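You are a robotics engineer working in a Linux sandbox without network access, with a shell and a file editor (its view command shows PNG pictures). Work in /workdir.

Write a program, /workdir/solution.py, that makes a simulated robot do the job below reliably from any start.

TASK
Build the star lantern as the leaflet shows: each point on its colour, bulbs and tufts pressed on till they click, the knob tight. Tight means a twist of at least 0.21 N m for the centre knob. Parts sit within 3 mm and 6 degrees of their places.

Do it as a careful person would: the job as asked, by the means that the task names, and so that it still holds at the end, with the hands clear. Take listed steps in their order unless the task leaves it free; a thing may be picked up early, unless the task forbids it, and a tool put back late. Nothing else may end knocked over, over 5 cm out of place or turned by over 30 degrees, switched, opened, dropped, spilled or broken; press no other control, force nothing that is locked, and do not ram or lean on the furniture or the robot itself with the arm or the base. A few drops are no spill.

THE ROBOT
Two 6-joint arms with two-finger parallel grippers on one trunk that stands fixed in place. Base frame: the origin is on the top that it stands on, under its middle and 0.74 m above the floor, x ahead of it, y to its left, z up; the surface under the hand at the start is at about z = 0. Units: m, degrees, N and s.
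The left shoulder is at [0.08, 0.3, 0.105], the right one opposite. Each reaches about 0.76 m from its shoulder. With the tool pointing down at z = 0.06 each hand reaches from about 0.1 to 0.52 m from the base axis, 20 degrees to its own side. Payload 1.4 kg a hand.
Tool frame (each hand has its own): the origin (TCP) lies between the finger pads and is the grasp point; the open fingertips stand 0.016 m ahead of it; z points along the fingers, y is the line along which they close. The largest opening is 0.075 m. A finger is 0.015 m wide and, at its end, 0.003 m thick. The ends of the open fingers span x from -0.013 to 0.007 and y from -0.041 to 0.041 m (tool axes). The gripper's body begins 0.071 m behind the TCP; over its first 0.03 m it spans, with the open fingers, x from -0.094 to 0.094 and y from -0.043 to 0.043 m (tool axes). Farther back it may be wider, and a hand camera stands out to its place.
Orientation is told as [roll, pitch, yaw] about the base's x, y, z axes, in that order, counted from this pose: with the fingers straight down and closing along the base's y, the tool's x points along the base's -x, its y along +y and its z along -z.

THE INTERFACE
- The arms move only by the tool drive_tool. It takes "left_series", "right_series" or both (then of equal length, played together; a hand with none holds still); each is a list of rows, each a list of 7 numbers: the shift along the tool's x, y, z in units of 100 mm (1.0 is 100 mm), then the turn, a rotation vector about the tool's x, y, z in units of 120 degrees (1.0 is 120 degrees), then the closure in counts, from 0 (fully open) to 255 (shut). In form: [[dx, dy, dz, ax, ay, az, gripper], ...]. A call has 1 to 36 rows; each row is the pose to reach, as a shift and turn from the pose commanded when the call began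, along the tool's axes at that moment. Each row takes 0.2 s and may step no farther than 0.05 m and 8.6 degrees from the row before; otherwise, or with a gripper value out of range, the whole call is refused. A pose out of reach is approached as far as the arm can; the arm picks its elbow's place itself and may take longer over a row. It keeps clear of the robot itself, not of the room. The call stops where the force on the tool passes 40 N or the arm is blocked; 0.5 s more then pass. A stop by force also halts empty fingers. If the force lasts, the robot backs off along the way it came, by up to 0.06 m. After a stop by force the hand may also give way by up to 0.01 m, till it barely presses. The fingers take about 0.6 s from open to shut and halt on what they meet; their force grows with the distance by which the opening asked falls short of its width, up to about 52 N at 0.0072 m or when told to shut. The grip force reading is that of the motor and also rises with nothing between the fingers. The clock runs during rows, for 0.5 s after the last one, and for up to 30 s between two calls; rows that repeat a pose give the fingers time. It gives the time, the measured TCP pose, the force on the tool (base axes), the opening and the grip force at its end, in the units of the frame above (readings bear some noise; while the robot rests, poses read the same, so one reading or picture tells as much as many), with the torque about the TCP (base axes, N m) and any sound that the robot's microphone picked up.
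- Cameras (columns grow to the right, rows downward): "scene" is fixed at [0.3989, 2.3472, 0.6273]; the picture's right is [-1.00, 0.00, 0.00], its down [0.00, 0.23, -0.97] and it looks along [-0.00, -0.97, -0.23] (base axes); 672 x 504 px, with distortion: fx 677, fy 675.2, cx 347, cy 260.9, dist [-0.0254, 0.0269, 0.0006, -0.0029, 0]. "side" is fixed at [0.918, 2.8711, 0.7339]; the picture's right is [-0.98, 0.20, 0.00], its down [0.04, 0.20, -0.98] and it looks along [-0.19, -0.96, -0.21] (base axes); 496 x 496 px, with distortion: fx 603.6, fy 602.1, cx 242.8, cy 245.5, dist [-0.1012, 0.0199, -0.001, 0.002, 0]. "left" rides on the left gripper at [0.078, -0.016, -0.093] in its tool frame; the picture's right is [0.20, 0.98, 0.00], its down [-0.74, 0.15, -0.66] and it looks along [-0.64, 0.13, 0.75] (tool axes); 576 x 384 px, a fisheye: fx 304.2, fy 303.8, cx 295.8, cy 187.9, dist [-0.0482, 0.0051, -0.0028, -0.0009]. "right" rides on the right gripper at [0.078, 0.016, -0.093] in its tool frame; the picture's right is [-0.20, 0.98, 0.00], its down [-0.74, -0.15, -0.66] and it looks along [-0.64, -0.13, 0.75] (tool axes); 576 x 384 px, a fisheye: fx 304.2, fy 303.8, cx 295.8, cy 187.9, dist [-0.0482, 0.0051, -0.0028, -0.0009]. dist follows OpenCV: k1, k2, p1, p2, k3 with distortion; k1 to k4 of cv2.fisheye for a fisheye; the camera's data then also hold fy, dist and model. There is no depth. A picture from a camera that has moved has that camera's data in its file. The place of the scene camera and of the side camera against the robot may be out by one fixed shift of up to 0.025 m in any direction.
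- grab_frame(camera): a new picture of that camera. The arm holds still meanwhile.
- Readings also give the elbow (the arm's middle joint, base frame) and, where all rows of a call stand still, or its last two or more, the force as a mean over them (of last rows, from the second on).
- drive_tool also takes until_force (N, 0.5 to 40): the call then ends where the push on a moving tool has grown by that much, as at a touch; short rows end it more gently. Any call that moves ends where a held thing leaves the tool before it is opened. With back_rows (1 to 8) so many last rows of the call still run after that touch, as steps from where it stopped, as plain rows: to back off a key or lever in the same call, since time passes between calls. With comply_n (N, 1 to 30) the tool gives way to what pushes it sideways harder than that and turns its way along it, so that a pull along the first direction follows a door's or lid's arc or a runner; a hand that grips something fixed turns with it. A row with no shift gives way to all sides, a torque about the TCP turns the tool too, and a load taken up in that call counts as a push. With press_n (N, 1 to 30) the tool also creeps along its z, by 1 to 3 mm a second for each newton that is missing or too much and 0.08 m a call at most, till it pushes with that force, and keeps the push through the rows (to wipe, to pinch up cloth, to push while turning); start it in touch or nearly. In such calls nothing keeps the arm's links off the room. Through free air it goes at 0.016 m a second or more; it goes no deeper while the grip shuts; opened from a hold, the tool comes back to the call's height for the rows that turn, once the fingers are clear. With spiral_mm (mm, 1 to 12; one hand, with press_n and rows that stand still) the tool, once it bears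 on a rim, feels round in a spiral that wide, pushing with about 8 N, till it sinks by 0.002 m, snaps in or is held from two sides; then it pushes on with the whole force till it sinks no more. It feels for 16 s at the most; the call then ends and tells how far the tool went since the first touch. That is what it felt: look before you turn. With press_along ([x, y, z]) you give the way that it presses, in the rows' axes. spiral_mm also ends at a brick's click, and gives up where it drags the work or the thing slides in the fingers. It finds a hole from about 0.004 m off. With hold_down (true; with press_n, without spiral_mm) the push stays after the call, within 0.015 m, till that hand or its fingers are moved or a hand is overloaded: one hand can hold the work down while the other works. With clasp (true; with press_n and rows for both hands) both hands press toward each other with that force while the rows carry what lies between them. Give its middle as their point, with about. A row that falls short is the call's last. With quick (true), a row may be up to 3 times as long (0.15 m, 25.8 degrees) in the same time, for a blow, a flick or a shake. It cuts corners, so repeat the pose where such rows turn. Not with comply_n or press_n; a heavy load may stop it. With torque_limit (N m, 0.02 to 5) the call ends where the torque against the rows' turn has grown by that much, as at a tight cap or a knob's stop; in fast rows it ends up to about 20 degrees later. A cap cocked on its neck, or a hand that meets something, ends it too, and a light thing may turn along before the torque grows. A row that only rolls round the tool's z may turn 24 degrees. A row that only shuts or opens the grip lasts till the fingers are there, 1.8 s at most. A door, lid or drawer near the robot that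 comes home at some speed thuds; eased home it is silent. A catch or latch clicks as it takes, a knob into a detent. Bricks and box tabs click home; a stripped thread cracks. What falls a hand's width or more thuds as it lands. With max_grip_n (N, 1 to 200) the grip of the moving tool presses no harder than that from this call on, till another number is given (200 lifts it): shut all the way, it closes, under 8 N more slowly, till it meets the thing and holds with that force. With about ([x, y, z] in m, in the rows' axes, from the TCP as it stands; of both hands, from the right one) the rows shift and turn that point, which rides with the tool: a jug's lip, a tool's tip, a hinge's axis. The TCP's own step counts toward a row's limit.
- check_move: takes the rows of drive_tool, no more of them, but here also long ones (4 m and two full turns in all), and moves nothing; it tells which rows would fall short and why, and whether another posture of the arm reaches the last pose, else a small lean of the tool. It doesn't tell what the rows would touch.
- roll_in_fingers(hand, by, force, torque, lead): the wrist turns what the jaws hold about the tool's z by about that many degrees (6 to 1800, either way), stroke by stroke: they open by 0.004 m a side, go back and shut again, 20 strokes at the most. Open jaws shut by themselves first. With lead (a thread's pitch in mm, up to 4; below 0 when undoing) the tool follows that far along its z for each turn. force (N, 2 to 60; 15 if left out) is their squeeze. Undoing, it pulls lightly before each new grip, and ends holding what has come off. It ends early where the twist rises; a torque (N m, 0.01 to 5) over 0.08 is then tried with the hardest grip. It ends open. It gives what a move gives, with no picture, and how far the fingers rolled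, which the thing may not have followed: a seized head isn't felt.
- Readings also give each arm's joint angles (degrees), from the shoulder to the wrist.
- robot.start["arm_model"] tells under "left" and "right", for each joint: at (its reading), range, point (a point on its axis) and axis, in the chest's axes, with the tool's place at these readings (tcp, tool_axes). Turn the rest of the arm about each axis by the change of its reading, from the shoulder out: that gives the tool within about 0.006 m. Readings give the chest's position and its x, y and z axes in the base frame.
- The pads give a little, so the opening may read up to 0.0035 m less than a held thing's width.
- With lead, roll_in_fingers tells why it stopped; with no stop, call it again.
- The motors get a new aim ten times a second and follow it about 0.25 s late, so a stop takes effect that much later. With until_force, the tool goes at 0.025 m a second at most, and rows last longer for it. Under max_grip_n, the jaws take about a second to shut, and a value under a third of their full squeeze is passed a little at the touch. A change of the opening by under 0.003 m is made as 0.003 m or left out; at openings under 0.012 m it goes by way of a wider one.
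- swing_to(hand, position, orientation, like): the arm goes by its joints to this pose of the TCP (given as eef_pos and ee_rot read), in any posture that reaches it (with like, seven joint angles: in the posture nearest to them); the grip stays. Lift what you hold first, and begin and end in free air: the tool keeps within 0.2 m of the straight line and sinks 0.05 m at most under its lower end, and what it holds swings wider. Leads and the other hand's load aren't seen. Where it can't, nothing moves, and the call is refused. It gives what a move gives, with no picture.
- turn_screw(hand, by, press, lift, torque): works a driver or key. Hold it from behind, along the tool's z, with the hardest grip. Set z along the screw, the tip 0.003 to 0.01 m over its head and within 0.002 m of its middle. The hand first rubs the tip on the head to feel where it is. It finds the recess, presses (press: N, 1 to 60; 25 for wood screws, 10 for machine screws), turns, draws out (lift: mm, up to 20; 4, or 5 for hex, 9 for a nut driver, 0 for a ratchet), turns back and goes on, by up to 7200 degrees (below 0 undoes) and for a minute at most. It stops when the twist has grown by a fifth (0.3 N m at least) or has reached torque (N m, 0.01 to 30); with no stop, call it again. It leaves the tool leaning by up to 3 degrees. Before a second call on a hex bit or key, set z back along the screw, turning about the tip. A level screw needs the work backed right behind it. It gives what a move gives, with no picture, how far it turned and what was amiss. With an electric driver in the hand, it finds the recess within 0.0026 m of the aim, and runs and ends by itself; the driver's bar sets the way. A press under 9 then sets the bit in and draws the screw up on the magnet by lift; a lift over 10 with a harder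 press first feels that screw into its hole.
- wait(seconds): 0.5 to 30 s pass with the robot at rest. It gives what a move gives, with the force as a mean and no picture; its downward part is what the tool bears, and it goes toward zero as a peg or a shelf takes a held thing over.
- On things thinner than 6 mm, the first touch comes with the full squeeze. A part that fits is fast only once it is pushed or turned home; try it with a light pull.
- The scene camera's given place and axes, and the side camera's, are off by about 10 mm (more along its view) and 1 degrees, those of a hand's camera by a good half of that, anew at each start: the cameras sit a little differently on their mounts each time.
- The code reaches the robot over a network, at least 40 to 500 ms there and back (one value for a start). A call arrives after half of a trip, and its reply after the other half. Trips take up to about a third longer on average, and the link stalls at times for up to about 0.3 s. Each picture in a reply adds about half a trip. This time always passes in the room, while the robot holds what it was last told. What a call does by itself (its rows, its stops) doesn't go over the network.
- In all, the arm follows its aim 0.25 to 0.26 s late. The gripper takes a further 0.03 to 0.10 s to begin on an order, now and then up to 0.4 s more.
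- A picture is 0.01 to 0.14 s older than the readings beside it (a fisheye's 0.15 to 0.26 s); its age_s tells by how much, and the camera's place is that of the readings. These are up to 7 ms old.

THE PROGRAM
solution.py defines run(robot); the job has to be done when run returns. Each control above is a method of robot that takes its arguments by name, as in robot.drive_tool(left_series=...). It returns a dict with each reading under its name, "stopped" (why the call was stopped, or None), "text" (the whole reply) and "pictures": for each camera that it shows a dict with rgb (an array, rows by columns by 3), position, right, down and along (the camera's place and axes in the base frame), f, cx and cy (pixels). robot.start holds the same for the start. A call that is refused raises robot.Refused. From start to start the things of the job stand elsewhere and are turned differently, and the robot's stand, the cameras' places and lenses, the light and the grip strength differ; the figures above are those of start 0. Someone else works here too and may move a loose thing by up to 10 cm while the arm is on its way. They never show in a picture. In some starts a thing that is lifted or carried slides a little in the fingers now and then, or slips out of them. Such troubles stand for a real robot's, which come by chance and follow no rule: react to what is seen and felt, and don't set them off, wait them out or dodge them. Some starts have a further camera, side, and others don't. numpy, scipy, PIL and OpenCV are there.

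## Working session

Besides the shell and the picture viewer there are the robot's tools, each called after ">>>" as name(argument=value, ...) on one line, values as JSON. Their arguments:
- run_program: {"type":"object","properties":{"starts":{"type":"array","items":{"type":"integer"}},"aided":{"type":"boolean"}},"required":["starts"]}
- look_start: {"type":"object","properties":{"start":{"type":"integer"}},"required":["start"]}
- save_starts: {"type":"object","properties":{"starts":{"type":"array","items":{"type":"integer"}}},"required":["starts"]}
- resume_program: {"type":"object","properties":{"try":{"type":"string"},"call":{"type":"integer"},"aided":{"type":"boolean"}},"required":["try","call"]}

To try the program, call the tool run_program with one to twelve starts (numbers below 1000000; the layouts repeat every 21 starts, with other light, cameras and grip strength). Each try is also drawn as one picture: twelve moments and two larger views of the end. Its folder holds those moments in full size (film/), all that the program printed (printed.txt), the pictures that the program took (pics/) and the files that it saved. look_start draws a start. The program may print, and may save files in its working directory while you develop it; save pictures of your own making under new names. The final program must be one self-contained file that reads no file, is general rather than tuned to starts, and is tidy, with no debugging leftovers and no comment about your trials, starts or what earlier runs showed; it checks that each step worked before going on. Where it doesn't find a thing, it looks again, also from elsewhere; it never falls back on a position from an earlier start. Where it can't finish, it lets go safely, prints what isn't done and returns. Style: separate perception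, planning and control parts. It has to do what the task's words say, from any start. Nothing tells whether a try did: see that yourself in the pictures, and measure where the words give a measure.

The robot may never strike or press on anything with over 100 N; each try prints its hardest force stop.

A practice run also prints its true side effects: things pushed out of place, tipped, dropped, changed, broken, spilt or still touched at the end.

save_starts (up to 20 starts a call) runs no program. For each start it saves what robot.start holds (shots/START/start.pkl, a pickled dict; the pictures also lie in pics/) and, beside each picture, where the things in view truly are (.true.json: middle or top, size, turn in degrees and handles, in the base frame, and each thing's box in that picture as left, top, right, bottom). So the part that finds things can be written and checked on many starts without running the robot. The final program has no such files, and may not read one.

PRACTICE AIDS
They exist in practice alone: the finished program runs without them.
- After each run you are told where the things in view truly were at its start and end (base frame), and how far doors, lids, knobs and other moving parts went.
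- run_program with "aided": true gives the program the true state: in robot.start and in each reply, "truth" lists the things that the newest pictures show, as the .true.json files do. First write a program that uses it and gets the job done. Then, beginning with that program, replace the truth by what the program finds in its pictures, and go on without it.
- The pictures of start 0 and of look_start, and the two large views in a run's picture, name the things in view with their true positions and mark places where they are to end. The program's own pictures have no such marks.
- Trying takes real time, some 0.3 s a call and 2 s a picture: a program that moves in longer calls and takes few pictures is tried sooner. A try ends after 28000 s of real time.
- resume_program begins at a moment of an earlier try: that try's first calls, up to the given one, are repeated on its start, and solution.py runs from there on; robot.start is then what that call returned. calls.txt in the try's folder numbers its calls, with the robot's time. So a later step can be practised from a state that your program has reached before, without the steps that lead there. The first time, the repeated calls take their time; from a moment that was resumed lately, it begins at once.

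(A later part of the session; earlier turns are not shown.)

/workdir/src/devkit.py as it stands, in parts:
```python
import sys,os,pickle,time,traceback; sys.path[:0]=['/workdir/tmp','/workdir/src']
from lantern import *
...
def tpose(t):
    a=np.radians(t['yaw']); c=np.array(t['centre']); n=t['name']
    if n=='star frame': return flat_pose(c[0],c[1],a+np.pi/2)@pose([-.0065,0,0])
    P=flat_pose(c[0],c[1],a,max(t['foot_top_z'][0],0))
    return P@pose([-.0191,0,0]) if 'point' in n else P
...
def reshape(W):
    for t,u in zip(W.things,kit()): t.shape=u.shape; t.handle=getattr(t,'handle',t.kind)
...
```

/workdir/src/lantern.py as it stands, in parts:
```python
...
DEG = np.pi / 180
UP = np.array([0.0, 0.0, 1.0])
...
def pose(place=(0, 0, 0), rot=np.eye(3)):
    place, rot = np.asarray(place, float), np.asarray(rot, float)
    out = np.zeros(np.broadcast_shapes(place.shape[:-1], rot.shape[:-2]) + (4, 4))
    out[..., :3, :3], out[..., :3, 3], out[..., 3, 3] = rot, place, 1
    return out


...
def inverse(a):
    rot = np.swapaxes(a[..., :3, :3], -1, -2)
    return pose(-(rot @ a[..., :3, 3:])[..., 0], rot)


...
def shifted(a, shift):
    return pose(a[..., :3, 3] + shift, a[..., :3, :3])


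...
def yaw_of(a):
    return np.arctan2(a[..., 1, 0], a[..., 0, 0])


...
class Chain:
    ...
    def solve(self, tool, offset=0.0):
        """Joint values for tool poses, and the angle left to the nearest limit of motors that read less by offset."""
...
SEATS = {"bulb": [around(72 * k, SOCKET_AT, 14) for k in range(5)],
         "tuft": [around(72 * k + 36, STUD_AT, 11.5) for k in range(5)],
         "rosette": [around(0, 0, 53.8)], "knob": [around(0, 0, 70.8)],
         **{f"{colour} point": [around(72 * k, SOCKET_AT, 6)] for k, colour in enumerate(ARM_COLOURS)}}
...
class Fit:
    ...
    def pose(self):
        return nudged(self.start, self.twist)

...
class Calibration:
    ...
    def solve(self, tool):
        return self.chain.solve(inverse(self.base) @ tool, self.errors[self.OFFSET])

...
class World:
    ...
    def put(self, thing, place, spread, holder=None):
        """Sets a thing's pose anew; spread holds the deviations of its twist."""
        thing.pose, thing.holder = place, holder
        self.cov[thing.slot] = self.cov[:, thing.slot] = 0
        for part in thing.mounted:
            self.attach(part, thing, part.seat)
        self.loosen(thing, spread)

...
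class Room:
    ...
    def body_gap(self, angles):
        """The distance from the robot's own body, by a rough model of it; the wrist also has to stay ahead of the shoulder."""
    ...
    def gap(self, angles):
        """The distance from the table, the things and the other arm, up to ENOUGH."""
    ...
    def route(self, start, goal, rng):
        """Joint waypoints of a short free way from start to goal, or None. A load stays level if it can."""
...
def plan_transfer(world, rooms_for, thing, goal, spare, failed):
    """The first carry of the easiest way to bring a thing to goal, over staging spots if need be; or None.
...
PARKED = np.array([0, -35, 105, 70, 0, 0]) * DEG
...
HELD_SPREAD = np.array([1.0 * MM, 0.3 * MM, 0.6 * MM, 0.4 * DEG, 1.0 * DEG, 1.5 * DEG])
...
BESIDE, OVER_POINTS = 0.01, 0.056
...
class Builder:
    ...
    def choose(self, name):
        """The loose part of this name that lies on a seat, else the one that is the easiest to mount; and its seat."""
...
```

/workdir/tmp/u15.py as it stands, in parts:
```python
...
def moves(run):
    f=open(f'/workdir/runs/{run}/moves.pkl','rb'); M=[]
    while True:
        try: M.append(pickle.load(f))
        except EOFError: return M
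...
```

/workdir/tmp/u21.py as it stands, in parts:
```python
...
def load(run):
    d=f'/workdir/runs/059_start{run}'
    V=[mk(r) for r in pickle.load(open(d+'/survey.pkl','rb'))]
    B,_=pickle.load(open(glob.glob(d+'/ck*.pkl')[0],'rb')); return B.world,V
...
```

```bash
cd /workdir && grep -n "== \|!!\|SHORT\|STOP" runs/065_start397/log.txt | cut -c1-170 | sed -n '/== yellow/,/== white/p'; sed -n 1,148p parts/68_skills.py
```

```text
261:  == yellow point right cost 0.40 pitch 20 [ 0.28 -0.13]   @260
302:  == draw left [ 0.78 -0.04] [-105.   75.    0.] @291
303:  SHORT False 7.25 24.72 [-0.04  0.9   0.06 -0.22 -0.36 -0.89] 
305:  STOP stopped in row 5 (left hand): the force on the tool passed its limit at 40 N (the readings are from after the stop); the commanded pose is now the measured one
306:  !! TROUBLE stopped in row 5 (left hand): the force on the tool passed its limit at 40 N (the readings are from after the stop); the commanded pose is now the measur
307:  STOP stopped in row 4 (left hand): the force on the tool passed its limit at 40 N (the readings are from after the stop); the commanded pose is now the measured one
309:  == draw right [ 0.79 -0.04] [-90. -60.   0.] @301
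310:  SHORT True 20.68 16.88 [ 0.92 -3.61 10.59 -6.94  0.82  1.15] 
326:  == red point right cost 8.40 pitch 55 [ 0.7 -0.1] [0.27 0.09]  @318
343:  == red point right cost 1.10 pitch 25 [0.27 0.09]   @339
383:  == white point left cost 4.20 pitch 15 [ 0.16 -0.12] [0.32 0.09]  @374


# =============================================================================
# Handling the parts
# =============================================================================

HELD_SPREAD = np.array([1.0 * MM, 0.3 * MM, 0.6 * MM, 0.4 * DEG, 1.0 * DEG, 1.5 * DEG])
SET_SPREAD = np.array([2 * MM, 2 * MM, 0.5 * MM, 0.3 * DEG, 0.3 * DEG, 2 * DEG])
# The rim that each kind has to pass on the way down: its height above the seat, and the aim's tolerance.
RIMS = {kind: np.array(sizes) * MM for kind, sizes in
        {"bulb": (10, 0.6), "tuft": (10.2, 0.6), "point": (7, 1.0), "rosette": (24.2, 0.6), "knob": (7, 0.6)}.items()}
REST_SPREAD = np.array([2.5 * MM, 2.5 * MM, 2 * MM, 1.5 * DEG, 1.5 * DEG, 3 * DEG])
BESIDE, OVER_POINTS = 0.01, 0.056
# Where to try for a hole in turn, ahead of the hand and to its left (mm).
TRIALS = ((0, 0), (0, 0), (-1.6, 0), (1.6, 0), (0, 1.6), (0, -1.6), (-3.2, 0), (3.2, 0))
CLICK_FORCES = (10, 16, 22, 27, 32, 36, 39, 39)
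DRAWING_FORCE = 3
THREAD_PITCH, TIGHT, SNUG = 1.25 * MM, 0.36, 0.08


class Hands:
    """Picks parts up, sets them down and mounts them."""

    def __init__(self, rig):
        self.rig, self.world, self.frame = rig, rig.world, rig.frame

    @staticmethod
    def grips(arm, thing):
        return -0.005 < arm.opening - GRIPS[thing.handle][1] * MM < 0.003

    def close_on(self, arm, thing):
        arm.fingers(0, max_grip_n=GRIPS[thing.handle][2])
        log("opening", arm.opening, arm.reply[arm.hand + "_grip_force"])
        if not self.grips(arm, thing):
            arm.fingers(approach_opening(thing))
            raise Trouble(f"the fingers did not close on the {thing.name}", thing)

    def line_up(self, arm, point, goal, tolerance, things, with_yaw=False):
        """Looks and trims until a picture shows that a point of the tool will come down as in the pose goal()."""
        for slack in (1, 1, 1.5, 2, 3):
            self.rig.watch(arm, *things)
            log("miss", arm.miss(point(), goal(), with_yaw) * 1000)
            if arm.miss(point(), goal(), with_yaw) < slack * tolerance:
                return
            arm.settle(point(), goal(), 0.7 * tolerance, with_yaw)
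        raise Trouble("the hand does not line up")

    def grasp(self, arm, thing, grip):
        """Closes the fingers on a thing; returns its pose in the tool's axes."""
        def over(height):
            return shifted(above_table(thing.pose @ grip), (UP + thing.pose[:3, 2] * [slant, slant, 0]) * height)

        slant = 0 if thing.handle == "wall" else 0.5
        clear = min(apply(thing.pose, thing.shape.corners)[:, 2].max() - apply(over(0), FINGERTIPS)[:, 2].min(), 0.035) + 0.008
        arm.closure = closure_for(approach_opening(thing))
        self.rig.approach(arm, lambda: over(clear), thing)
        arm.line(over(clear))
        self.rig.watch(arm, thing)
        arm.line(over(0.005))
        self.line_up(arm, lambda: PAD, lambda: over(0), 0.0012, [thing])
        arm.lower(PAD, over(0.0005), 0.0025)
        self.rig.watch(arm, thing)
        held = inverse(arm.tool) @ thing.pose
        log("grip off", difference(arm.tool, over(0)) * ([1000] * 3 + [1 / DEG] * 3))
        self.close_on(arm, thing)
        return held if thing.handle == "wall" else squeezed(held)

    def pick(self, arm, thing, grip):
        held = self.grasp(arm, thing, grip)
        self.world.put(thing, held, HELD_SPREAD * [1, 1, 1, 1, 1, 1 + 3 * (thing.kind == "point")], arm.hand)
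        arm.rise(0.06)
        self.rig.look(arm, thing)
        log("held", difference(thing.pose, inverse(grip)) * ([1000] * 3 + [1 / DEG] * 3))
        if not self.grips(arm, thing):
            raise Trouble(f"the {thing.name} has slipped out")

    def release(self, arm, thing):
        """Lets go and lifts the hand; returns whether a picture shows the thing where it was left."""
        arm.fingers((GRIPS[thing.handle][1] + 14) * MM)
        arm.rise(0.045)
        return self.rig.sees(arm, thing)

    def set_down(self, arm, thing, place):
        def over(height):
            return shifted(place @ inverse(thing.pose), UP * height)

        self.rig.hover(arm, over(0.03))
        self.rig.look(arm, thing)
        arm.line(over(0.006))
        arm.dip(arm.aim(thing.pose[:3, 3], over(-0.004))[1])
        arm.push(thing.pose[:3, 3], over(0), 2)
        arm.rest()
        off = difference(arm.tool @ thing.pose, place)
        log("set down", off * ([1000] * 3 + [1 / DEG] * 3))
        if off[2] > 0.007:
            raise Trouble(f"something lies under the {thing.name}")
        self.world.put(thing, nudged(place, off * [1, 1, 0, 0, 0, 1]), SET_SPREAD)
        self.release(arm, thing)

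    def slide_frame(self, arm, handle, grip, shift):
        """Slides the frame over the table by a handle in its middle."""
        centre = self.grasp(arm, handle, grip)[:3, 3]
        arm.line(shifted(arm.tool, shift))
        arm.rest()
        self.world.put(self.frame, flat_pose(*apply(arm.tool, centre[None])[0, :2], yaw_of(self.frame.pose)), 2 * SET_SPREAD)
        arm.fingers(approach_opening(handle))
        arm.rise(0.045)

    def draw(self, arm, point, tip, touch, shift):
        """Draws a point over the table with the shut fingers' tip pressed lightly on its top."""
        def over(height):
            return shifted(point.pose @ touch, UP * height)

        arm.closure = closure_for(0)
        self.rig.approach(arm, lambda: over(0.022), point)
        arm.line(over(0.008))
        self.line_up(arm, lambda: tip, lambda: over(0), 0.002, [point])
        arm.dip(arm.aim(tip, over(0))[1])
        arm.push(tip, over(0), DRAWING_FORCE)
        start = arm.tool
        log("touch", (apply(start, tip[None])[0] - point.pose[:3, 3]) * 1000)
        path = np.array([shifted(start, shift * share) for share in np.linspace(0, 1, 20)[1:]])
        arm.follow(arm.calibration.solve(path)[0], load=arm.pressing(tip, DRAWING_FORCE))
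        moved = np.diff(apply(np.array([start, arm.tool]), tip[None]), axis=0)[0, 0] * [1, 1, 0]
        log("drawn", shift * 1000, moved * 1000, apply(arm.tool, tip[None])[0, 2] * 1000)
        self.world.put(point, shifted(point.pose, moved), NEW_SPREAD)
        arm.rise(0.04)
        self.rig.verify(arm, point)

    def tip_over(self, arm, point, touch, shifts):
        """Tips a point with the shut fingers: they come down on a wall, through its hollow if it is upside down, and take that along."""
        def over(height):
            return shifted(point.pose @ touch, (-point.pose[:3, 2] if upside_down(point) else UP) * height)

        arm.closure = closure_for(0)
        self.rig.approach(arm, lambda: over(0.04), point)
        arm.line(over(0.025))
        self.line_up(arm, lambda: PAD, lambda: over(0.022), 0.002, [point])
        for shift in (0, *shifts):
            arm.line(shifted(over(0), shift))
            log("tip", difference(arm.tool, shifted(over(0), shift))[:3] * 1000, arm.reply[arm.hand + "_wrist_force"])
        arm.rise(0.06)

    def off_seat(self, arm, thing, seat):
        """How far a part lies from a seat on the frame: sideways, upward and in its turn."""
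        off = inverse(self.frame.pose @ seat) @ (arm.tool @ thing.pose if thing.holder else thing.pose)
        log_seat(arm, thing, self.frame.pose @ seat)
        return np.hypot(*off[:2, 3]), off[2, 3], lean_of(off) if thing.shape.round else np.linalg.norm(difference(off, pose())[3:])
```

```bash
cd /workdir && sed -n 445,480p runs/065_start400/log.txt | cut -c1-150 | grep -v " fit #" ; ls runs/065_start400/ck4* runs/065_start398/ck*| tr '\n' ' '; cat > tmp/u32.py <<'EOF'
import sys,pickle,glob; sys.path[:0]=['/workdir/src','/workdir/tmp']
import devkit
from lantern import *
def moves(run):
    out=[];f=open(f'/workdir/runs/{run}/moves.pkl','rb')
    while True:
        try: out.append(pickle.load(f))
        except EOFError: return out
run='065_start400'
M=moves(run)
for m in M:
    if 417<=m[0]<=436: print(m[0],m[1],m[2],m[3],m[6]/DEG)
ck=[c for c in glob.glob(f'/workdir/runs/{run}/ck41*.pkl')][0]
B,_=pickle.load(open(ck,'rb')); W=B.world; devkit.reshape(W); rig=B.rig
part,seat=B.choose('white point'); goal=B.frame.pose@seat
plan=plan_transfer(W,rig.rooms_for,part,goal,B.spare,[]); print(plan.hand,plan.pitch/DEG,plan.cost,plan.staging)
arm=rig.arms['right']; o=rig.arms['left']; o.motors=PARKED.copy(); o.links=PARKED.copy()
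q=[m for m in M if m[0]<=430 and m[1]=='right'][-1][6]; arm.motors=q.copy(); arm.links=q.copy(); arm.opening=0.0157
W.put(part,inverse(plan.grip),HELD_SPREAD,'right')
room=rig.room(arm)
tool=B.frame.pose@seat@pose([BESIDE,0,OVER_POINTS])@inverse(part.pose)
A,mg=arm.calibration.solve(np.array([shifted(tool,UP*h) for h in (0.04,0.025,0.012,0)]))
print(A/DEG,mg/DEG,room.body_gap(A),room.gap(A)); print('start',room.body_gap(q[None]),room.gap(q[None]))
for a in A: print([None if (w:=room.route(q,a,np.random.default_rng(s))) is None else len(w) for s in range(3)])
EOF
python tmp/u32.py
```

```text
  == white point right cost 3.10 pitch 25 [ 0.17 -0.21]   @417
  miss 1.60 
    trim [-0.35  0.15  0.  ] [-0.09 -0.05  0.07 -0.37 -0.01 -0.07] [-0.05  0.    0.    0.   -0.04  0.01  0.   -0.11 -0.03] 
  miss 0.40 
  grip off [-0.21  0.2   0.69 -0.84  1.   -0.01] 
  opening 0.0146 54.80 
  held [-0.96  0.21  1.03 -0.28 -0.76  0.11] 
  !! TROUBLE there is no free way for the arm @430
  !! TROUBLE there is no free way for the arm @432
runs/065_start398/ck1193.pkl runs/065_start398/ck1225.pkl runs/065_start398/ck1272.pkl runs/065_start398/ck1302.pkl runs/065_start398/ck1332.pkl runs/065_start398/ck137.pkl runs/065_start398/ck1413.pkl runs/065_start398/ck178.pkl runs/065_start398/ck216.pkl runs/065_start398/ck334.pkl runs/065_start398/ck377.pkl runs/065_start398/ck409.pkl runs/065_start398/ck462.pkl runs/065_start398/ck501.pkl runs/065_start398/ck542.pkl runs/065_start398/ck593.pkl runs/065_start398/ck666.pkl runs/065_start398/ck93.pkl runs/065_start398/ck996.pkl runs/065_start400/ck417.pkl runs/065_start400/ck495.pkl 418 right [] travel [ 48.58 -33.45 126.88  79.41  22.32  68.48]
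420 right [] line [ 48.76 -34.57 136.55  70.33  22.49  68.98]
422 right [] line [ 48.96 -34.76 140.46  66.55  22.44  68.97]
424 right [] settle [ 48.86 -34.81 140.54  66.2   22.45  68.91]
426 right [] dip [ 48.91 -33.21 140.58  66.12  22.49  68.93]
429 right ['point'] line [ 48.46 -32.54 126.8   79.24  22.5   68.45]
432 right ['point'] line [ 48.15 -32.47 125.95  80.38  22.46  68.21]
434 right ['point'] line [ 48.08 -32.47 125.1   81.42  22.41  67.76]
435 right ['point'] travel [ 53.05 -14.6  115.62  56.18   2.93   7.82]
right 25.0 3.1178547042787956 None
[[ 19.13  56.71  13.76  89.94 -14.26 -32.6 ]
 [ 19.14  58.05  13.76  88.59 -14.26 -32.59]
 [ 19.14  59.25  13.76  87.39 -14.25 -32.59]
 [ 19.15  54.8   25.18  80.41 -14.25 -32.58]] [-3.71 -2.37 -1.17  2.81] [0.11 0.11 0.11 0.12] [0.02 0.02 0.02 0.01]
start [0.05] [0.04]
[2, 2, 2]
[5, 5, 5]
[4, 5, 5]
[5, 5, 5]
```

```bash
cd /workdir && python tmp/lint.py && cmp solution.py src/final.py && grep -c "open(\|devkit\|pickle" solution.py; cp solution.py tmp/final_066.py
```

```text
undefined []
2840 lines; longest 137 over 140: 0 over 120: 84
['        red, green, blue = cv2.split(np.log(self.image + 8))']
0
```

>>> run_program(starts=[402,403,404,405,406,407,408,409,410,411,412,413])

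```text
start 402: the program ran to its end; ended at 1752 s after 999 calls; force stops 0; side effects: none; picture: runs/066_start402/film.png
truly, at the start (base frame, m): star frame middle [0.477, 0.171, 0.039], turned -131.0 degrees; red star point middle [0.636, 0.372, 0.032], turned 54.0 degrees; yellow star point middle [0.356, -0.035, 0.032], turned -34.0 degrees; green star point middle [0.773, 0.258, 0.032], turned 47.0 degrees; blue star point middle [0.562, 0.464, 0.032], turned 54.0 degrees; white star point middle [0.279, -0.119, 0.032], turned -42.0 degrees; centre rosette middle [0.2, -0.263, 0.009], turned -104.0 degrees; lantern bulb middle [0.192, 0.057, 0.022], turned -143.0 degrees; tinsel tuft middle [0.27, 0.244, 0.014], turned -122.0 degrees; tinsel tuft middle [0.265, 0.052, 0.014], turned -143.0 degrees; tinsel tuft middle [0.146, 0.112, 0.014], turned -120.0 degrees; tinsel tuft middle [0.184, -0.035, 0.014], turned -122.0 degrees; tinsel tuft middle [0.139, -0.136, 0.014], turned -132.0 degrees; centre knob middle [0.075, -0.117, 0.011], turned -158.0 degrees; lantern leaflet middle [0.651, -0.058, 0.133], turned -138.0 degrees; bulb block middle [0.158, 0.032, 0.008], turned -143.0 degrees
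truly, at the end (base frame, m): star frame middle [0.446, 0.186, 0.039], turned -132.0 degrees; red star point middle [0.505, 0.133, 0.038], turned -41.0 degrees; yellow star point middle [0.407, 0.113, 0.038], turned -114.0 degrees; green star point middle [0.357, 0.198, 0.038], turned 174.0 degrees; blue star point middle [0.423, 0.272, 0.038], turned 102.0 degrees; white star point middle [0.514, 0.232, 0.038], turned 30.0 degrees; centre rosette middle [0.441, 0.19, 0.062], turned 21.0 degrees; tinsel tuft middle [0.341, 0.28, 0.025], turned -149.0 degrees; tinsel tuft middle [0.469, 0.058, 0.025], turned -116.0 degrees; tinsel tuft middle [0.324, 0.123, 0.025], turned -119.0 degrees; tinsel tuft middle [0.575, 0.176, 0.025], turned -98.0 degrees; tinsel tuft middle [0.496, 0.314, 0.025], turned -36.0 degrees; centre knob middle [0.441, 0.19, 0.081], turned -175.0 degrees; bulb block middle [0.157, 0.033, 0.008], turned -143.0 degrees
The lantern is built.

start 403: the program ran to its end; ended at 1992 s after 1045 calls; force stops 0; side effects: none; picture: runs/066_start403/film.png
truly, at the start (base frame, m): star frame middle [0.489, 0.174, 0.039], turned -137.0 degrees; red star point middle [0.648, 0.372, 0.032], turned 53.0 degrees; yellow star point middle [0.339, -0.039, 0.032], turned -41.0 degrees; green star point middle [0.755, 0.302, 0.032], turned 54.0 degrees; blue star point middle [0.421, 0.486, 0.032], turned 47.0 degrees; white star point middle [0.294, -0.148, 0.032], turned -43.0 degrees; centre rosette middle [0.185, -0.205, 0.009], turned -138.0 degrees; lantern bulb middle [0.176, 0.214, 0.022], turned -142.0 degrees; lantern bulb middle [0.143, 0.188, 0.022], turned -142.0 degrees; lantern bulb middle [0.109, 0.162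, 0.022], turned -142.0 degrees; lantern bulb middle [0.076, 0.136, 0.022], turned -142.0 degrees; lantern bulb middle [0.043, 0.11, 0.022], turned -142.0 degrees; tinsel tuft middle [0.303, 0.095, 0.014], turned -104.0 degrees; tinsel tuft middle [0.192, 0.057, 0.014], turned -141.0 degrees; tinsel tuft middle [0.243, 0.02, 0.014], turned -109.0 degrees; tinsel tuft middle [0.121, 0.057, 0.014], turned -144.0 degrees
truly, at the end (base frame, m): star frame middle [0.47, 0.201, 0.039], turned -143.0 degrees; red star point middle [0.517, 0.138, 0.038], turned -53.0 degrees; yellow star point middle [0.418, 0.138, 0.038], turned -125.0 degrees; green star point middle [0.386, 0.232, 0.038], turned 163.0 degrees; blue star point middle [0.465, 0.291, 0.038], turned 91.0 degrees; white star point middle [0.547, 0.233, 0.038], turned 19.0 degrees; centre rosette middle [0.466, 0.207, 0.062], turned 3.0 degrees; lantern bulb middle [0.403, 0.226, 0.03], turned -174.0 degrees; lantern bulb middle [0.466, 0.272, 0.03], turned -126.0 degrees; lantern bulb middle [0.428, 0.153, 0.03], turned 169.0 degrees; lantern bulb middle [0.506, 0.154, 0.03], turned -13.0 degrees; tinsel tuft middle [0.545, 0.317, 0.025], turned -65.0 degrees; tinsel tuft middle [0.386, 0.315, 0.025], turned -74.0 degrees; tinsel tuft middle [0.595, 0.166, 0.025], turned -36.0 degrees; tinsel tuft middle [0.339, 0.163, 0.025], turned -97.0 degrees; tinsel tuft middle [0.468, 0.072, 0.025], turned -56.0 degrees
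The lantern is built.

start 404: the program ran to its end; ended at 1706 s after 838 calls; force stops 0; side effects: none; picture: runs/066_start404/film.png
truly, at the start (base frame, m): star frame middle [0.36, 0.282, 0.039], turned -91.0 degrees; red star point middle [0.341, 0.603, 0.032], turned 78.0 degrees; yellow star point middle [0.466, 0.063, 0.032], turned -3.0 degrees; green star point middle [0.456, 0.603, 0.032], turned 98.0 degrees; blue star point middle [0.195, 0.527, 0.032], turned 103.0 degrees; white star point middle [0.518, -0.057, 0.032], turned 2.0 degrees; centre rosette middle [0.397, -0.169, 0.009], turned -98.0 degrees; lantern bulb middle [0.143, 0.04, 0.022], turned -109.0 degrees; lantern bulb middle [0.129, 0.0, 0.022], turned -109.0 degrees; lantern bulb middle [0.115, -0.04, 0.022], turned -109.0 degrees; lantern bulb middle [0.102, -0.079, 0.022], turned -109.0 degrees; tinsel tuft middle [0.264, 0.081, 0.014], turned -95.0 degrees; tinsel tuft middle [0.358, 0.092, 0.014], turned -112.0 degrees; tinsel tuft middle [0.387, -0.046, 0.014], turned -99.0 degrees; centre knob middle [0.247, -0.073, 0.011], turned -76.0 degrees; lantern leaflet middle [0.645, 0.369, 0.133], turned -86.0 degrees
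truly, at the end (base frame, m): star frame middle [0.358, 0.282, 0.039], turned -92.0 degrees; red star point middle [0.437, 0.28, 0.038], turned -2.0 degrees; yellow star point middle [0.376, 0.201, 0.038], turned -74.0 degrees; green star point middle [0.283, 0.234, 0.038], turned -146.0 degrees; blue star point middle [0.285, 0.333, 0.038], turned 142.0 degrees; white star point middle [0.38, 0.361, 0.038], turned 70.0 degrees; centre rosette middle [0.351, 0.281, 0.062], turned -39.0 degrees; lantern bulb middle [0.417, 0.28, 0.03], turned -35.0 degrees; lantern bulb middle [0.374, 0.344, 0.03], turned -23.0 degrees; lantern bulb middle [0.299, 0.322, 0.03], turned -41.0 degrees; lantern bulb middle [0.37, 0.218, 0.03], turned -33.0 degrees; tinsel tuft middle [0.313, 0.411, 0.025], turned 11.0 degrees; tinsel tuft middle [0.306, 0.154, 0.025], turned -87.0 degrees; tinsel tuft middle [0.458, 0.199, 0.025], turned -63.0 degrees; tinsel tuft middle [0.216, 0.285, 0.025], turned 2.0 degrees; centre knob middle [0.351, 0.282, 0.081], turned -154.0 degrees
The lantern is built.

start 405: the program ran to its end; ended at 1569 s after 861 calls; force stops 0; side effects: none; picture: runs/066_start405/film.png
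truly, at the start (base frame, m): star frame middle [0.472, 0.172, 0.039], turned -131.0 degrees; red star point middle [0.666, 0.378, 0.032], turned 45.0 degrees; yellow star point middle [0.417, -0.093, 0.032], turned -50.0 degrees; green star point middle [0.75, 0.296, 0.032], turned 25.0 degrees; blue star point middle [0.43, 0.474, 0.032], turned 20.0 degrees; white star point middle [0.247, -0.11, 0.032], turned -45.0 degrees; centre rosette middle [0.194, -0.224, 0.009], turned -128.0 degrees; lantern bulb middle [0.232, 0.107, 0.022], turned -159.0 degrees; lantern bulb middle [0.193, 0.092, 0.022], turned -159.0 degrees; lantern bulb middle [0.153, 0.077, 0.022], turned -159.0 degrees; lantern bulb middle [0.114, 0.062, 0.022], turned -159.0 degrees; lantern bulb middle [0.075, 0.048, 0.022], turned -159.0 degrees; tinsel tuft middle [0.328, 0.013, 0.014], turned -121.0 degrees; tinsel tuft middle [0.302, -0.044, 0.014], turned -124.0 degrees; tinsel tuft middle [0.257, 0.019, 0.014], turned -120.0 degrees; tinsel tuft middle [0.197, -0.012, 0.014], turned -139.0 degrees
truly, at the end (base frame, m): star frame middle [0.453, 0.177, 0.039], turned -131.0 degrees; red star point middle [0.512, 0.126, 0.038], turned -41.0 degrees; yellow star point middle [0.416, 0.104, 0.038], turned -113.0 degrees; green star point middle [0.365, 0.188, 0.038], turned 175.0 degrees; blue star point middle [0.43, 0.263, 0.038], turned 103.0 degrees; white star point middle [0.52, 0.224, 0.038], turned 31.0 degrees; centre rosette middle [0.448, 0.181, 0.062], turned -65.0 degrees; lantern bulb middle [0.423, 0.12, 0.03], turned -152.0 degrees; lantern bulb middle [0.434, 0.245, 0.03], turned -131.0 degrees; lantern bulb middle [0.383, 0.187, 0.03], turned -150.0 degrees;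 lantern bulb middle [0.505, 0.215, 0.03], turned -98.0 degrees; lantern bulb middle [0.498, 0.138, 0.03], turned -35.0 degrees; tinsel tuft middle [0.583, 0.169, 0.025], turned -126.0 degrees; tinsel tuft middle [0.479, 0.05, 0.025], turned -97.0 degrees; tinsel tuft middle [0.501, 0.305, 0.025], turned -69.0 degrees; tinsel tuft middle [0.346, 0.27, 0.025], turned -76.0 degrees
The lantern is built.

start 406: the program ran to its end; ended at 1610 s after 913 calls; force stops 0; side effects: none; picture: runs/066_start406/film.png
truly, at the start (base frame, m): star frame middle [0.466, 0.185, 0.039], turned -132.0 degrees; red star point middle [0.636, 0.367, 0.032], turned 49.0 degrees; yellow star point middle [0.379, -0.041, 0.032], turned -50.0 degrees; green star point middle [0.734, 0.285, 0.032], turned 50.0 degrees; blue star point middle [0.578, 0.484, 0.032], turned 56.0 degrees; white star point middle [0.304, -0.154, 0.032], turned -42.0 degrees; centre rosette middle [0.185, -0.232, 0.009], turned -120.0 degrees; lantern bulb middle [0.182, 0.159, 0.022], turned -109.0 degrees; lantern bulb middle [0.168, 0.119, 0.022], turned -109.0 degrees; lantern bulb middle [0.154, 0.079, 0.022], turned -109.0 degrees; lantern bulb middle [0.141, 0.04, 0.022], turned -109.0 degrees; lantern bulb middle [0.127, 0.0, 0.022], turned -109.0 degrees; tinsel tuft middle [0.284, 0.055, 0.014], turned -141.0 degrees; tinsel tuft middle [0.24, -0.044, 0.014], turned -126.0 degrees; tinsel tuft middle [0.235, 0.024, 0.014], turned -127.0 degrees; tinsel tuft middle [0.195, -0.084, 0.014], turned -135.0 degrees
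truly, at the end (base frame, m): star frame middle [0.382, 0.215, 0.039], turned -131.0 degrees; red star point middle [0.442, 0.163, 0.038], turned -42.0 degrees; yellow star point middle [0.344, 0.141, 0.038], turned -114.0 degrees; green star point middle [0.293, 0.228, 0.038], turned 175.0 degrees; blue star point middle [0.36, 0.302, 0.038], turned 103.0 degrees; white star point middle [0.451, 0.262, 0.038], turned 31.0 degrees; centre rosette middle [0.377, 0.219, 0.062], turned -55.0 degrees; tinsel tuft middle [0.431, 0.343, 0.025], turned -163.0 degrees; tinsel tuft middle [0.512, 0.206, 0.025], turned -56.0 degrees; tinsel tuft middle [0.276, 0.309, 0.025], turned -33.0 degrees; tinsel tuft middle [0.261, 0.151, 0.025], turned -88.0 degrees; tinsel tuft middle [0.407, 0.087, 0.025], turned -113.0 degrees; centre knob middle [0.377, 0.219, 0.081], turned 82.0 degrees; bulb block middle [0.154, 0.079, 0.008], turned -109.0 degrees
The lantern is built.

start 407: the program ran to its end; ended at 1541 s after 904 calls; force stops 0; side effects: none; picture: runs/066_start407/film.png
truly, at the start (base frame, m): star frame middle [0.442, 0.188, 0.039], turned -129.0 degrees; red star point middle [0.619, 0.359, 0.032], turned 48.0 degrees; yellow star point middle [0.375, -0.062, 0.032], turned -48.0 degrees; green star point middle [0.735, 0.283, 0.032], turned 38.0 degrees; blue star point middle [0.561, 0.456, 0.032], turned 49.0 degrees; white star point middle [0.349, -0.181, 0.032], turned -50.0 degrees; centre rosette middle [0.171, -0.242, 0.009], turned -115.0 degrees; lantern bulb middle [0.214, 0.123, 0.022], turned -135.0 degrees; lantern bulb middle [0.184, 0.093, 0.022], turned -135.0 degrees; lantern bulb middle [0.155, 0.063,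 0.022], turned -135.0 degrees; lantern bulb middle [0.125, 0.034, 0.022], turned -135.0 degrees; lantern bulb middle [0.095, 0.004, 0.022], turned -135.0 degrees; tinsel tuft middle [0.27, 0.077, 0.014], turned -106.0 degrees; tinsel tuft middle [0.283, -0.01, 0.014], turned -127.0 degrees; tinsel tuft middle [0.222, -0.035, 0.014], turned -114.0 degrees; tinsel tuft middle [0.269, -0.084, 0.014], turned -169.0 degrees
truly, at the end (base frame, m): star frame middle [0.442, 0.188, 0.039], turned -129.0 degrees; red star point middle [0.503, 0.138, 0.038], turned -39.0 degrees; yellow star point middle [0.407, 0.115, 0.038], turned -111.0 degrees; green star point middle [0.352, 0.196, 0.038], turned 177.0 degrees; blue star point middle [0.415, 0.274, 0.038], turned 105.0 degrees; white star point middle [0.508, 0.238, 0.038], turned 33.0 degrees; centre rosette middle [0.436, 0.192, 0.062], turned 10.0 degrees; tinsel tuft middle [0.332, 0.278, 0.025], turned -41.0 degrees; tinsel tuft middle [0.471, 0.062, 0.025], turned -99.0 degrees; tinsel tuft middle [0.485, 0.318, 0.025], turned -31.0 degrees; tinsel tuft middle [0.571, 0.185, 0.025], turned -142.0 degrees; tinsel tuft middle [0.323, 0.119, 0.025], turned -63.0 degrees; centre knob middle [0.437, 0.192, 0.081], turned 89.0 degrees; bulb block middle [0.155, 0.062, 0.008], turned -135.0 degrees
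The lantern is built.

start 408: the program ran to its end; ended at 2316 s after 1204 calls; force stops 2, the hardest at 40 N; side effects: none; picture: runs/066_start408/film.png
truly, at the start (base frame, m): star frame middle [0.536, -0.028, 0.039], turned 177.0 degrees; red star point middle [0.791, 0.003, 0.032], turned 4.0 degrees; yellow star point middle [0.321, -0.068, 0.032], turned -93.0 degrees; green star point middle [0.789, -0.109, 0.032], turned 4.0 degrees; blue star point middle [0.781, 0.17, 0.032], turned -15.0 degrees; white star point middle [0.203, -0.065, 0.032], turned -81.0 degrees; lantern bulb middle [0.328, 0.162, 0.022], turned 166.0 degrees; lantern bulb middle [0.287, 0.173, 0.022], turned 166.0 degrees; lantern bulb middle [0.246, 0.183, 0.022], turned 166.0 degrees; tinsel tuft middle [0.336, 0.053, 0.014], turned 164.0 degrees; tinsel tuft middle [0.285, 0.086, 0.014], turned 161.0 degrees; tinsel tuft middle [0.233, 0.048, 0.014], turned -172.0 degrees; tinsel tuft middle [0.121, -0.022, 0.014], turned -179.0 degrees; tinsel tuft middle [0.153, 0.059, 0.014], turned -156.0 degrees; lantern leaflet middle [0.55, -0.314, 0.133], turned -180.0 degrees; bulb block middle [0.246, 0.183, 0.008], turned 166.0 degrees
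truly, at the end (base frame, m): star frame middle [0.522, 0.172, 0.039], turned 146.0 degrees; red star point middle [0.477, 0.108, 0.038], turned -125.0 degrees; yellow star point middle [0.445, 0.202, 0.038], turned 163.0 degrees; green star point middle [0.523, 0.263, 0.038], turned 92.0 degrees; blue star point middle [0.606, 0.207, 0.038], turned 19.0 degrees; white star point middle [0.578, 0.111, 0.038], turned -52.0 degrees; centre rosette middle [0.525, 0.178, 0.062], turned -84.0 degrees; lantern bulb middle [0.588, 0.2, 0.03], turned -175.0 degrees; lantern bulb middle [0.524, 0.244, 0.03], turned 154.0 degrees; tinsel tuft middle [0.655, 0.14, 0.025], turned -124.0 degrees; tinsel tuft middle [0.602, 0.289, 0.025], turned -158.0 degrees; tinsel tuft middle [0.53, 0.043, 0.025], turned -140.0 degrees; tinsel tuft middle [0.399, 0.132, 0.025], turned 140.0 degrees; tinsel tuft middle [0.443, 0.285, 0.025], turned -72.0 degrees; centre knob middle [0.526, 0.178, 0.081], turned 106.0 degrees; bulb block middle [0.246, 0.183, 0.008], turned 166.0 degrees
The lantern is built.

start 409: the program ran to its end; ended at 1546 s after 812 calls; force stops 0; side effects: none; picture: runs/066_start409/film.png
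truly, at the start (base frame, m): star frame middle [0.292, 0.361, 0.039], turned -85.0 degrees; red star point middle [0.295, 0.608, 0.032], turned 95.0 degrees; yellow star point middle [0.389, 0.116, 0.032], turned -10.0 degrees; green star point middle [0.436, 0.617, 0.032], turned 87.0 degrees; blue star point middle [0.188, 0.663, 0.032], turned 97.0 degrees; white star point middle [0.424, -0.004, 0.032], turned -3.0 degrees; centre rosette middle [0.404, -0.122, 0.009], turned -119.0 degrees; lantern bulb middle [0.082, 0.134, 0.022], turned -75.0 degrees; lantern bulb middle [0.093, 0.094, 0.022], turned -75.0 degrees; lantern bulb middle [0.104, 0.053, 0.022], turned -75.0 degrees; lantern bulb middle [0.114, 0.013, 0.022], turned -75.0 degrees; lantern bulb middle [0.125, -0.028, 0.022], turned -75.0 degrees; tinsel tuft middle [0.23, 0.142, 0.014], turned -64.0 degrees; tinsel tuft middle [0.289, 0.152, 0.014], turned -87.0 degrees; tinsel tuft middle [0.221, 0.083, 0.014], turned -97.0 degrees; tinsel tuft middle [0.238, 0.013, 0.014], turned -100.0 degrees
truly, at the end (base frame, m): star frame middle [0.325, 0.416, 0.039], turned -84.0 degrees; red star point middle [0.403, 0.424, 0.038], turned 6.0 degrees; yellow star point middle [0.354, 0.338, 0.038], turned -66.0 degrees; green star point middle [0.256, 0.358, 0.038], turned -138.0 degrees; blue star point middle [0.244, 0.458, 0.038], turned 150.0 degrees; white star point middle [0.336, 0.498, 0.038], turned 78.0 degrees; centre rosette middle [0.318, 0.415, 0.062], turned -37.0 degrees; lantern bulb middle [0.269, 0.371, 0.03], turned 26.0 degrees; lantern bulb middle [0.345, 0.355, 0.03], turned -8.0 degrees; lantern bulb middle [0.384, 0.422, 0.03], turned 97.0 degrees; lantern bulb middle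 [0.332, 0.479, 0.03], turned 0.0 degrees; lantern bulb middle [0.261, 0.448, 0.03], turned 75.0 degrees; tinsel tuft middle [0.418, 0.505, 0.025], turned -22.0 degrees; tinsel tuft middle [0.184, 0.4, 0.025], turned 24.0 degrees; tinsel tuft middle [0.263, 0.538, 0.025], turned 16.0 degrees; tinsel tuft middle [0.29, 0.283, 0.025], turned -22.0 degrees
The lantern is built.

start 410: the program ran to its end; ended at 2478 s after 1085 calls; force stops 0; side effects: none; picture: runs/066_start410/film.png
truly, at the start (base frame, m): star frame middle [0.482, 0.143, 0.039], turned -137.0 degrees; red star point middle [0.658, 0.405, 0.032], turned 41.0 degrees; yellow star point middle [0.391, -0.08, 0.032], turned -46.0 degrees; green star point middle [0.741, 0.308, 0.032], turned 26.0 degrees; blue star point middle [0.39, 0.41, 0.032], turned 63.0 degrees; white star point middle [0.285, -0.145, 0.032], turned -42.0 degrees; centre rosette middle [0.178, -0.211, 0.009], turned -137.0 degrees; lantern bulb middle [0.139, 0.213, 0.022], turned -102.0 degrees; lantern bulb middle [0.13, 0.172, 0.022], turned -102.0 degrees; lantern bulb middle [0.122, 0.13, 0.022], turned -102.0 degrees; lantern bulb middle [0.113, 0.089, 0.022], turned -102.0 degrees; lantern bulb middle [0.105, 0.048, 0.022], turned -102.0 degrees; tinsel tuft middle [0.312, 0.042, 0.014], turned -137.0 degrees; tinsel tuft middle [0.239, 0.014, 0.014], turned -151.0 degrees; tinsel tuft middle [0.295, -0.039, 0.014], turned -148.0 degrees; tinsel tuft middle [0.175, -0.04, 0.014], turned -165.0 degrees
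truly, at the end (base frame, m): star frame middle [0.449, 0.173, 0.039], turned -122.0 degrees; red star point middle [0.515, 0.131, 0.038], turned -32.0 degrees; yellow star point middle [0.422, 0.094, 0.038], turned -104.0 degrees; green star point middle [0.358, 0.171, 0.038], turned -176.0 degrees; blue star point middle [0.411, 0.256, 0.038], turned 112.0 degrees; white star point middle [0.507, 0.231, 0.038], turned 40.0 degrees; centre rosette middle [0.443, 0.177, 0.062], turned -62.0 degrees; tinsel tuft middle [0.494, 0.052, 0.025], turned -69.0 degrees; tinsel tuft middle [0.476, 0.308, 0.025], turned -89.0 degrees; tinsel tuft middle [0.578, 0.186, 0.025], turned -144.0 degrees; tinsel tuft middle [0.329, 0.248, 0.025], turned -91.0 degrees; tinsel tuft middle [0.34, 0.09, 0.025], turned -74.0 degrees; centre knob middle [0.443, 0.177, 0.081], turned 155.0 degrees; bulb block middle [0.122, 0.131, 0.008], turned -102.0 degrees
The lantern is built.

start 411: the program ran to its end; ended at 1772 s after 1057 calls; force stops 0; side effects: none; picture: runs/066_start411/film.png
truly, at the start (base frame, m): star frame middle [0.477, 0.145, 0.039], turned -131.0 degrees; red star point middle [0.649, 0.384, 0.032], turned 42.0 degrees; yellow star point middle [0.355, -0.054, 0.032], turned -41.0 degrees; green star point middle [0.727, 0.279, 0.032], turned 28.0 degrees; blue star point middle [0.431, 0.434, 0.032], turned 56.0 degrees; white star point middle [0.337, -0.203, 0.032], turned -63.0 degrees; centre rosette middle [0.185, -0.153, 0.009], turned -137.0 degrees; lantern bulb middle [0.186, 0.188, 0.022], turned -123.0 degrees; lantern bulb middle [0.163, 0.153, 0.022], turned -123.0 degrees; lantern bulb middle [0.14, 0.118,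 0.022], turned -123.0 degrees; lantern bulb middle [0.118, 0.083, 0.022], turned -123.0 degrees; lantern bulb middle [0.095, 0.048, 0.022], turned -123.0 degrees; tinsel tuft middle [0.281, 0.049, 0.014], turned -140.0 degrees; tinsel tuft middle [0.218, 0.076, 0.014], turned -145.0 degrees; tinsel tuft middle [0.217, -0.038, 0.014], turned -137.0 degrees; tinsel tuft middle [0.116, -0.019, 0.014], turned -175.0 degrees
truly, at the end (base frame, m): star frame middle [0.458, 0.206, 0.039], turned -121.0 degrees; red star point middle [0.526, 0.165, 0.038], turned -31.0 degrees; yellow star point middle [0.434, 0.126, 0.038], turned -104.0 degrees; green star point middle [0.37, 0.202, 0.038], turned -175.0 degrees; blue star point middle [0.42, 0.288, 0.038], turned 112.0 degrees; white star point middle [0.517, 0.264, 0.038], turned 41.0 degrees; centre rosette middle [0.453, 0.209, 0.062], turned -79.0 degrees; tinsel tuft middle [0.505, 0.084, 0.025], turned -103.0 degrees; tinsel tuft middle [0.337, 0.279, 0.025], turned -72.0 degrees; tinsel tuft middle [0.587, 0.22, 0.025], turned -114.0 degrees; tinsel tuft middle [0.35, 0.121, 0.025], turned -121.0 degrees; tinsel tuft middle [0.484, 0.34, 0.025], turned -100.0 degrees; centre knob middle [0.453, 0.209, 0.081], turned 167.0 degrees; bulb block middle [0.142, 0.118, 0.008], turned -124.0 degrees
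The lantern is built.

start 412: the program ran to its end; ended at 1856 s after 943 calls; force stops 0; side effects: none; picture: runs/066_start412/film.png
truly, at the start (base frame, m): star frame middle [0.43, 0.185, 0.039], turned -135.0 degrees; red star point middle [0.627, 0.355, 0.032], turned 50.0 degrees; yellow star point middle [0.41, -0.091, 0.032], turned -48.0 degrees; green star point middle [0.728, 0.297, 0.032], turned 50.0 degrees; blue star point middle [0.525, 0.491, 0.032], turned 31.0 degrees; white star point middle [0.275, -0.119, 0.032], turned -53.0 degrees; centre rosette middle [0.169, -0.229, 0.009], turned -138.0 degrees; lantern bulb middle [0.241, 0.099, 0.022], turned -152.0 degrees; lantern bulb middle [0.204, 0.079, 0.022], turned -152.0 degrees; lantern bulb middle [0.167, 0.059, 0.022], turned -152.0 degrees; lantern bulb middle [0.13, 0.039, 0.022], turned -152.0 degrees; lantern bulb middle [0.093, 0.019, 0.022], turned -152.0 degrees; tinsel tuft middle [0.285, 0.066, 0.014], turned -123.0 degrees; tinsel tuft middle [0.218, -0.031, 0.014], turned -140.0 degrees; tinsel tuft middle [0.185, -0.065, 0.014], turned -136.0 degrees; tinsel tuft middle [0.104, -0.101, 0.014], turned -143.0 degrees
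truly, at the end (base frame, m): star frame middle [0.429, 0.185, 0.039], turned -135.0 degrees; red star point middle [0.485, 0.13, 0.038], turned -45.0 degrees; yellow star point middle [0.387, 0.115, 0.038], turned -117.0 degrees; green star point middle [0.342, 0.203, 0.038], turned 171.0 degrees; blue star point middle [0.412, 0.273, 0.038], turned 99.0 degrees; white star point middle [0.5, 0.228, 0.038], turned 27.0 degrees; centre rosette middle [0.425, 0.19, 0.062], turned -63.0 degrees; tinsel tuft middle [0.558, 0.169, 0.025], turned -70.0 degrees; tinsel tuft middle [0.446, 0.057, 0.025], turned -98.0 degrees; tinsel tuft middle [0.486, 0.31, 0.025], turned -77.0 degrees; tinsel tuft middle [0.33, 0.286, 0.025], turned -31.0 degrees; tinsel tuft middle [0.304, 0.129, 0.025], turned -71.0 degrees; centre knob middle [0.425, 0.19, 0.081], turned 124.0 degrees; bulb block middle [0.166, 0.061, 0.008], turned -152.0 degrees
The lantern is built.

start 413: the program ran to its end; ended at 1629 s after 865 calls; force stops 0; side effects: none; picture: runs/066_start413/film.png
truly, at the start (base frame, m): star frame middle [0.298, 0.363, 0.039], turned -91.0 degrees; red star point middle [0.29, 0.613, 0.032], turned 96.0 degrees; yellow star point middle [0.389, 0.147, 0.032], turned -1.0 degrees; green star point middle [0.458, 0.635, 0.032], turned 69.0 degrees; blue star point middle [0.171, 0.614, 0.032], turned 103.0 degrees; white star point middle [0.356, 0.019, 0.032], turned 0.0 degrees; centre rosette middle [0.406, -0.125, 0.009], turned -73.0 degrees; lantern bulb middle [0.114, 0.145, 0.022], turned -83.0 degrees; lantern bulb middle [0.119, 0.103, 0.022], turned -83.0 degrees; lantern bulb middle [0.124, 0.061, 0.022], turned -83.0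 degrees; lantern bulb middle [0.129, 0.019, 0.022], turned -83.0 degrees; lantern bulb middle [0.133, -0.022, 0.022], turned -83.0 degrees; tinsel tuft middle [0.265, 0.181, 0.014], turned -91.0 degrees; tinsel tuft middle [0.215, -0.029, 0.014], turned -107.0 degrees; tinsel tuft middle [0.273, -0.065, 0.014], turned -69.0 degrees; lantern leaflet middle [0.578, 0.286, 0.133], turned -87.0 degrees
truly, at the end (base frame, m): star frame middle [0.294, 0.447, 0.039], turned -90.0 degrees; red star point middle [0.373, 0.447, 0.038], turned 0.0 degrees; yellow star point middle [0.314, 0.366, 0.038], turned -72.0 degrees; green star point middle [0.219, 0.398, 0.038], turned -144.0 degrees; blue star point middle [0.219, 0.498, 0.038], turned 144.0 degrees; white star point middle [0.314, 0.528, 0.038], turned 72.0 degrees; centre rosette middle [0.287, 0.447, 0.062], turned 1.0 degrees; tinsel tuft middle [0.397, 0.526, 0.025], turned -55.0 degrees; tinsel tuft middle [0.245, 0.319, 0.025], turned -54.0 degrees; tinsel tuft middle [0.152, 0.448, 0.025], turned -63.0 degrees; tinsel tuft middle [0.246, 0.576, 0.025], turned 0.0 degrees; centre knob middle [0.287, 0.447, 0.081], turned -84.0 degrees; lantern leaflet middle [0.578, 0.286, 0.133], turned -87.0 degrees; bulb block middle [0.124, 0.064, 0.008], turned -84.0 degrees
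The lantern is built.
```

```bash
cd /workdir && cat > tmp/u33.py <<'EOF'
import sys; sys.path[:0]=['/workdir/src','/workdir/tmp']
import devkit
from lantern import *
E={402:[(.446,.186,-132),(.505,.133,-41),(.407,.113,-114),(.357,.198,174),(.423,.272,102),(.514,.232,30),(.441,.190)],
403:[(.470,.201,-143),(.517,.138,-53),(.418,.138,-125),(.386,.232,163),(.465,.291,91),(.547,.233,19),(.466,.207)],
404:[(.358,.282,-92),(.437,.280,-2),(.376,.201,-74),(.283,.234,-146),(.285,.333,142),(.380,.361,70),(.351,.281)],
405:[(.453,.177,-131),(.512,.126,-41),(.416,.104,-113),(.365,.188,175),(.430,.263,103),(.520,.224,31),(.448,.181)],
406:[(.382,.215,-131),(.442,.163,-42),(.344,.141,-114),(.293,.228,175),(.360,.302,103),(.451,.262,31),(.377,.219)],
407:[(.442,.188,-129),(.503,.138,-39),(.407,.115,-111),(.352,.196,177),(.415,.274,105),(.508,.238,33),(.436,.192)],
408:[(.522,.172,146),(.477,.108,-125),(.445,.202,163),(.523,.263,92),(.606,.207,19),(.578,.111,-52),(.525,.178)],
409:[(.325,.416,-84),(.403,.424,6),(.354,.338,-66),(.256,.358,-138),(.244,.458,150),(.336,.498,78),(.318,.415)],
410:[(.449,.173,-122),(.515,.131,-32),(.422,.094,-104),(.358,.171,-176),(.411,.256,112),(.507,.231,40),(.443,.177)],
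411:[(.458,.206,-121),(.526,.165,-31),(.434,.126,-104),(.370,.202,-175),(.420,.288,112),(.517,.264,41),(.453,.209)],
412:[(.429,.185,-135),(.485,.130,-45),(.387,.115,-117),(.342,.203,171),(.412,.273,99),(.500,.228,27),(.425,.190)],
413:[(.294,.447,-90),(.373,.447,0),(.314,.366,-72),(.219,.398,-144),(.219,.498,144),(.314,.528,72),(.287,.447)]}
def P(n,v): return devkit.tpose(dict(name=n,yaw=v[2],centre=[v[0],v[1],0],foot_top_z=[0,0]))
for s,v in E.items():
    F=P('star frame',v[0]); d=[];a=[]
    for c,w in zip(('red','yellow','green','blue','white'),v[1:6]):
        o=inverse(F@SEATS[c+' point'][0])@P(c+' star point',w); d.append(np.hypot(*o[:2,3])*1000); a.append(abs(yaw_of(o))/DEG)
    print(s,'points worst mm',round(max(d),1),'deg',round(max(a),1),'rosette mm',round(np.linalg.norm(F[:2,3]-v[6])*1000,1))
tiles=[]
for s in E:
    im=cv2.imread(sorted(__import__('glob').glob(f'/workdir/runs/066_start{s}/film/11_*.png'))[0])
    hsv=cv2.cvtColor(im,cv2.COLOR_BGR2HSV); m=((hsv[...,0]>100)&(hsv[...,0]<120)&(hsv[...,1]>150)&(hsv[...,2]>110)).astype(np.uint8)
    n,l,st,c=cv2.connectedComponentsWithStats(m); x,y=c[1+st[1:,4].argmax()].astype(int)
    t=cv2.resize(cv2.getRectSubPix(im,(170,150),(int(x),int(y))),(340,300),interpolation=cv2.INTER_CUBIC); cv2.putText(t,str(s),(4,20),0,.7,(255,255,255),2); tiles.append(t)
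cv2.imwrite('/workdir/tmp/ends066.png',np.vstack([np.hstack(tiles[i:i+4]) for i in (0,4,8)]))
EOF
python tmp/u33.py
```

```text
402 points worst mm 1.7 deg 1.0 rosette mm 0.4
403 points worst mm 1.7 deg 0.0 rosette mm 0.8
404 points worst mm 2.1 deg 0.0 rosette mm 1.3
405 points worst mm 1.8 deg 0.0 rosette mm 0.3
406 points worst mm 2.1 deg 1.0 rosette mm 0.3
407 points worst mm 2.4 deg 0.0 rosette mm 1.0
408 points worst mm 1.4 deg 1.0 rosette mm 0.9
409 points worst mm 1.0 deg 0.0 rosette mm 0.6
410 points worst mm 1.7 deg 0.0 rosette mm 0.7
411 points worst mm 2.3 deg 1.0 rosette mm 0.7
412 points worst mm 1.7 deg 0.0 rosette mm 0.7
413 points worst mm 1.1 deg 0.0 rosette mm 0.5Traceback (most recent call last):
  File "/workdir/tmp/u33.py", line 26, in <module>
    n,l,st,c=cv2.connectedComponentsWithStats(m); x,y=c[1+st[1:,4].argmax()].astype(int)
                                                          ~~~~~~~~~~~~~~~^^
ValueError: attempt to get argmax of an empty sequence
```

View /workdir/tmp/ends066.png

```text
The path /workdir/tmp/ends066.png does not exist. Please provide a valid path.
```

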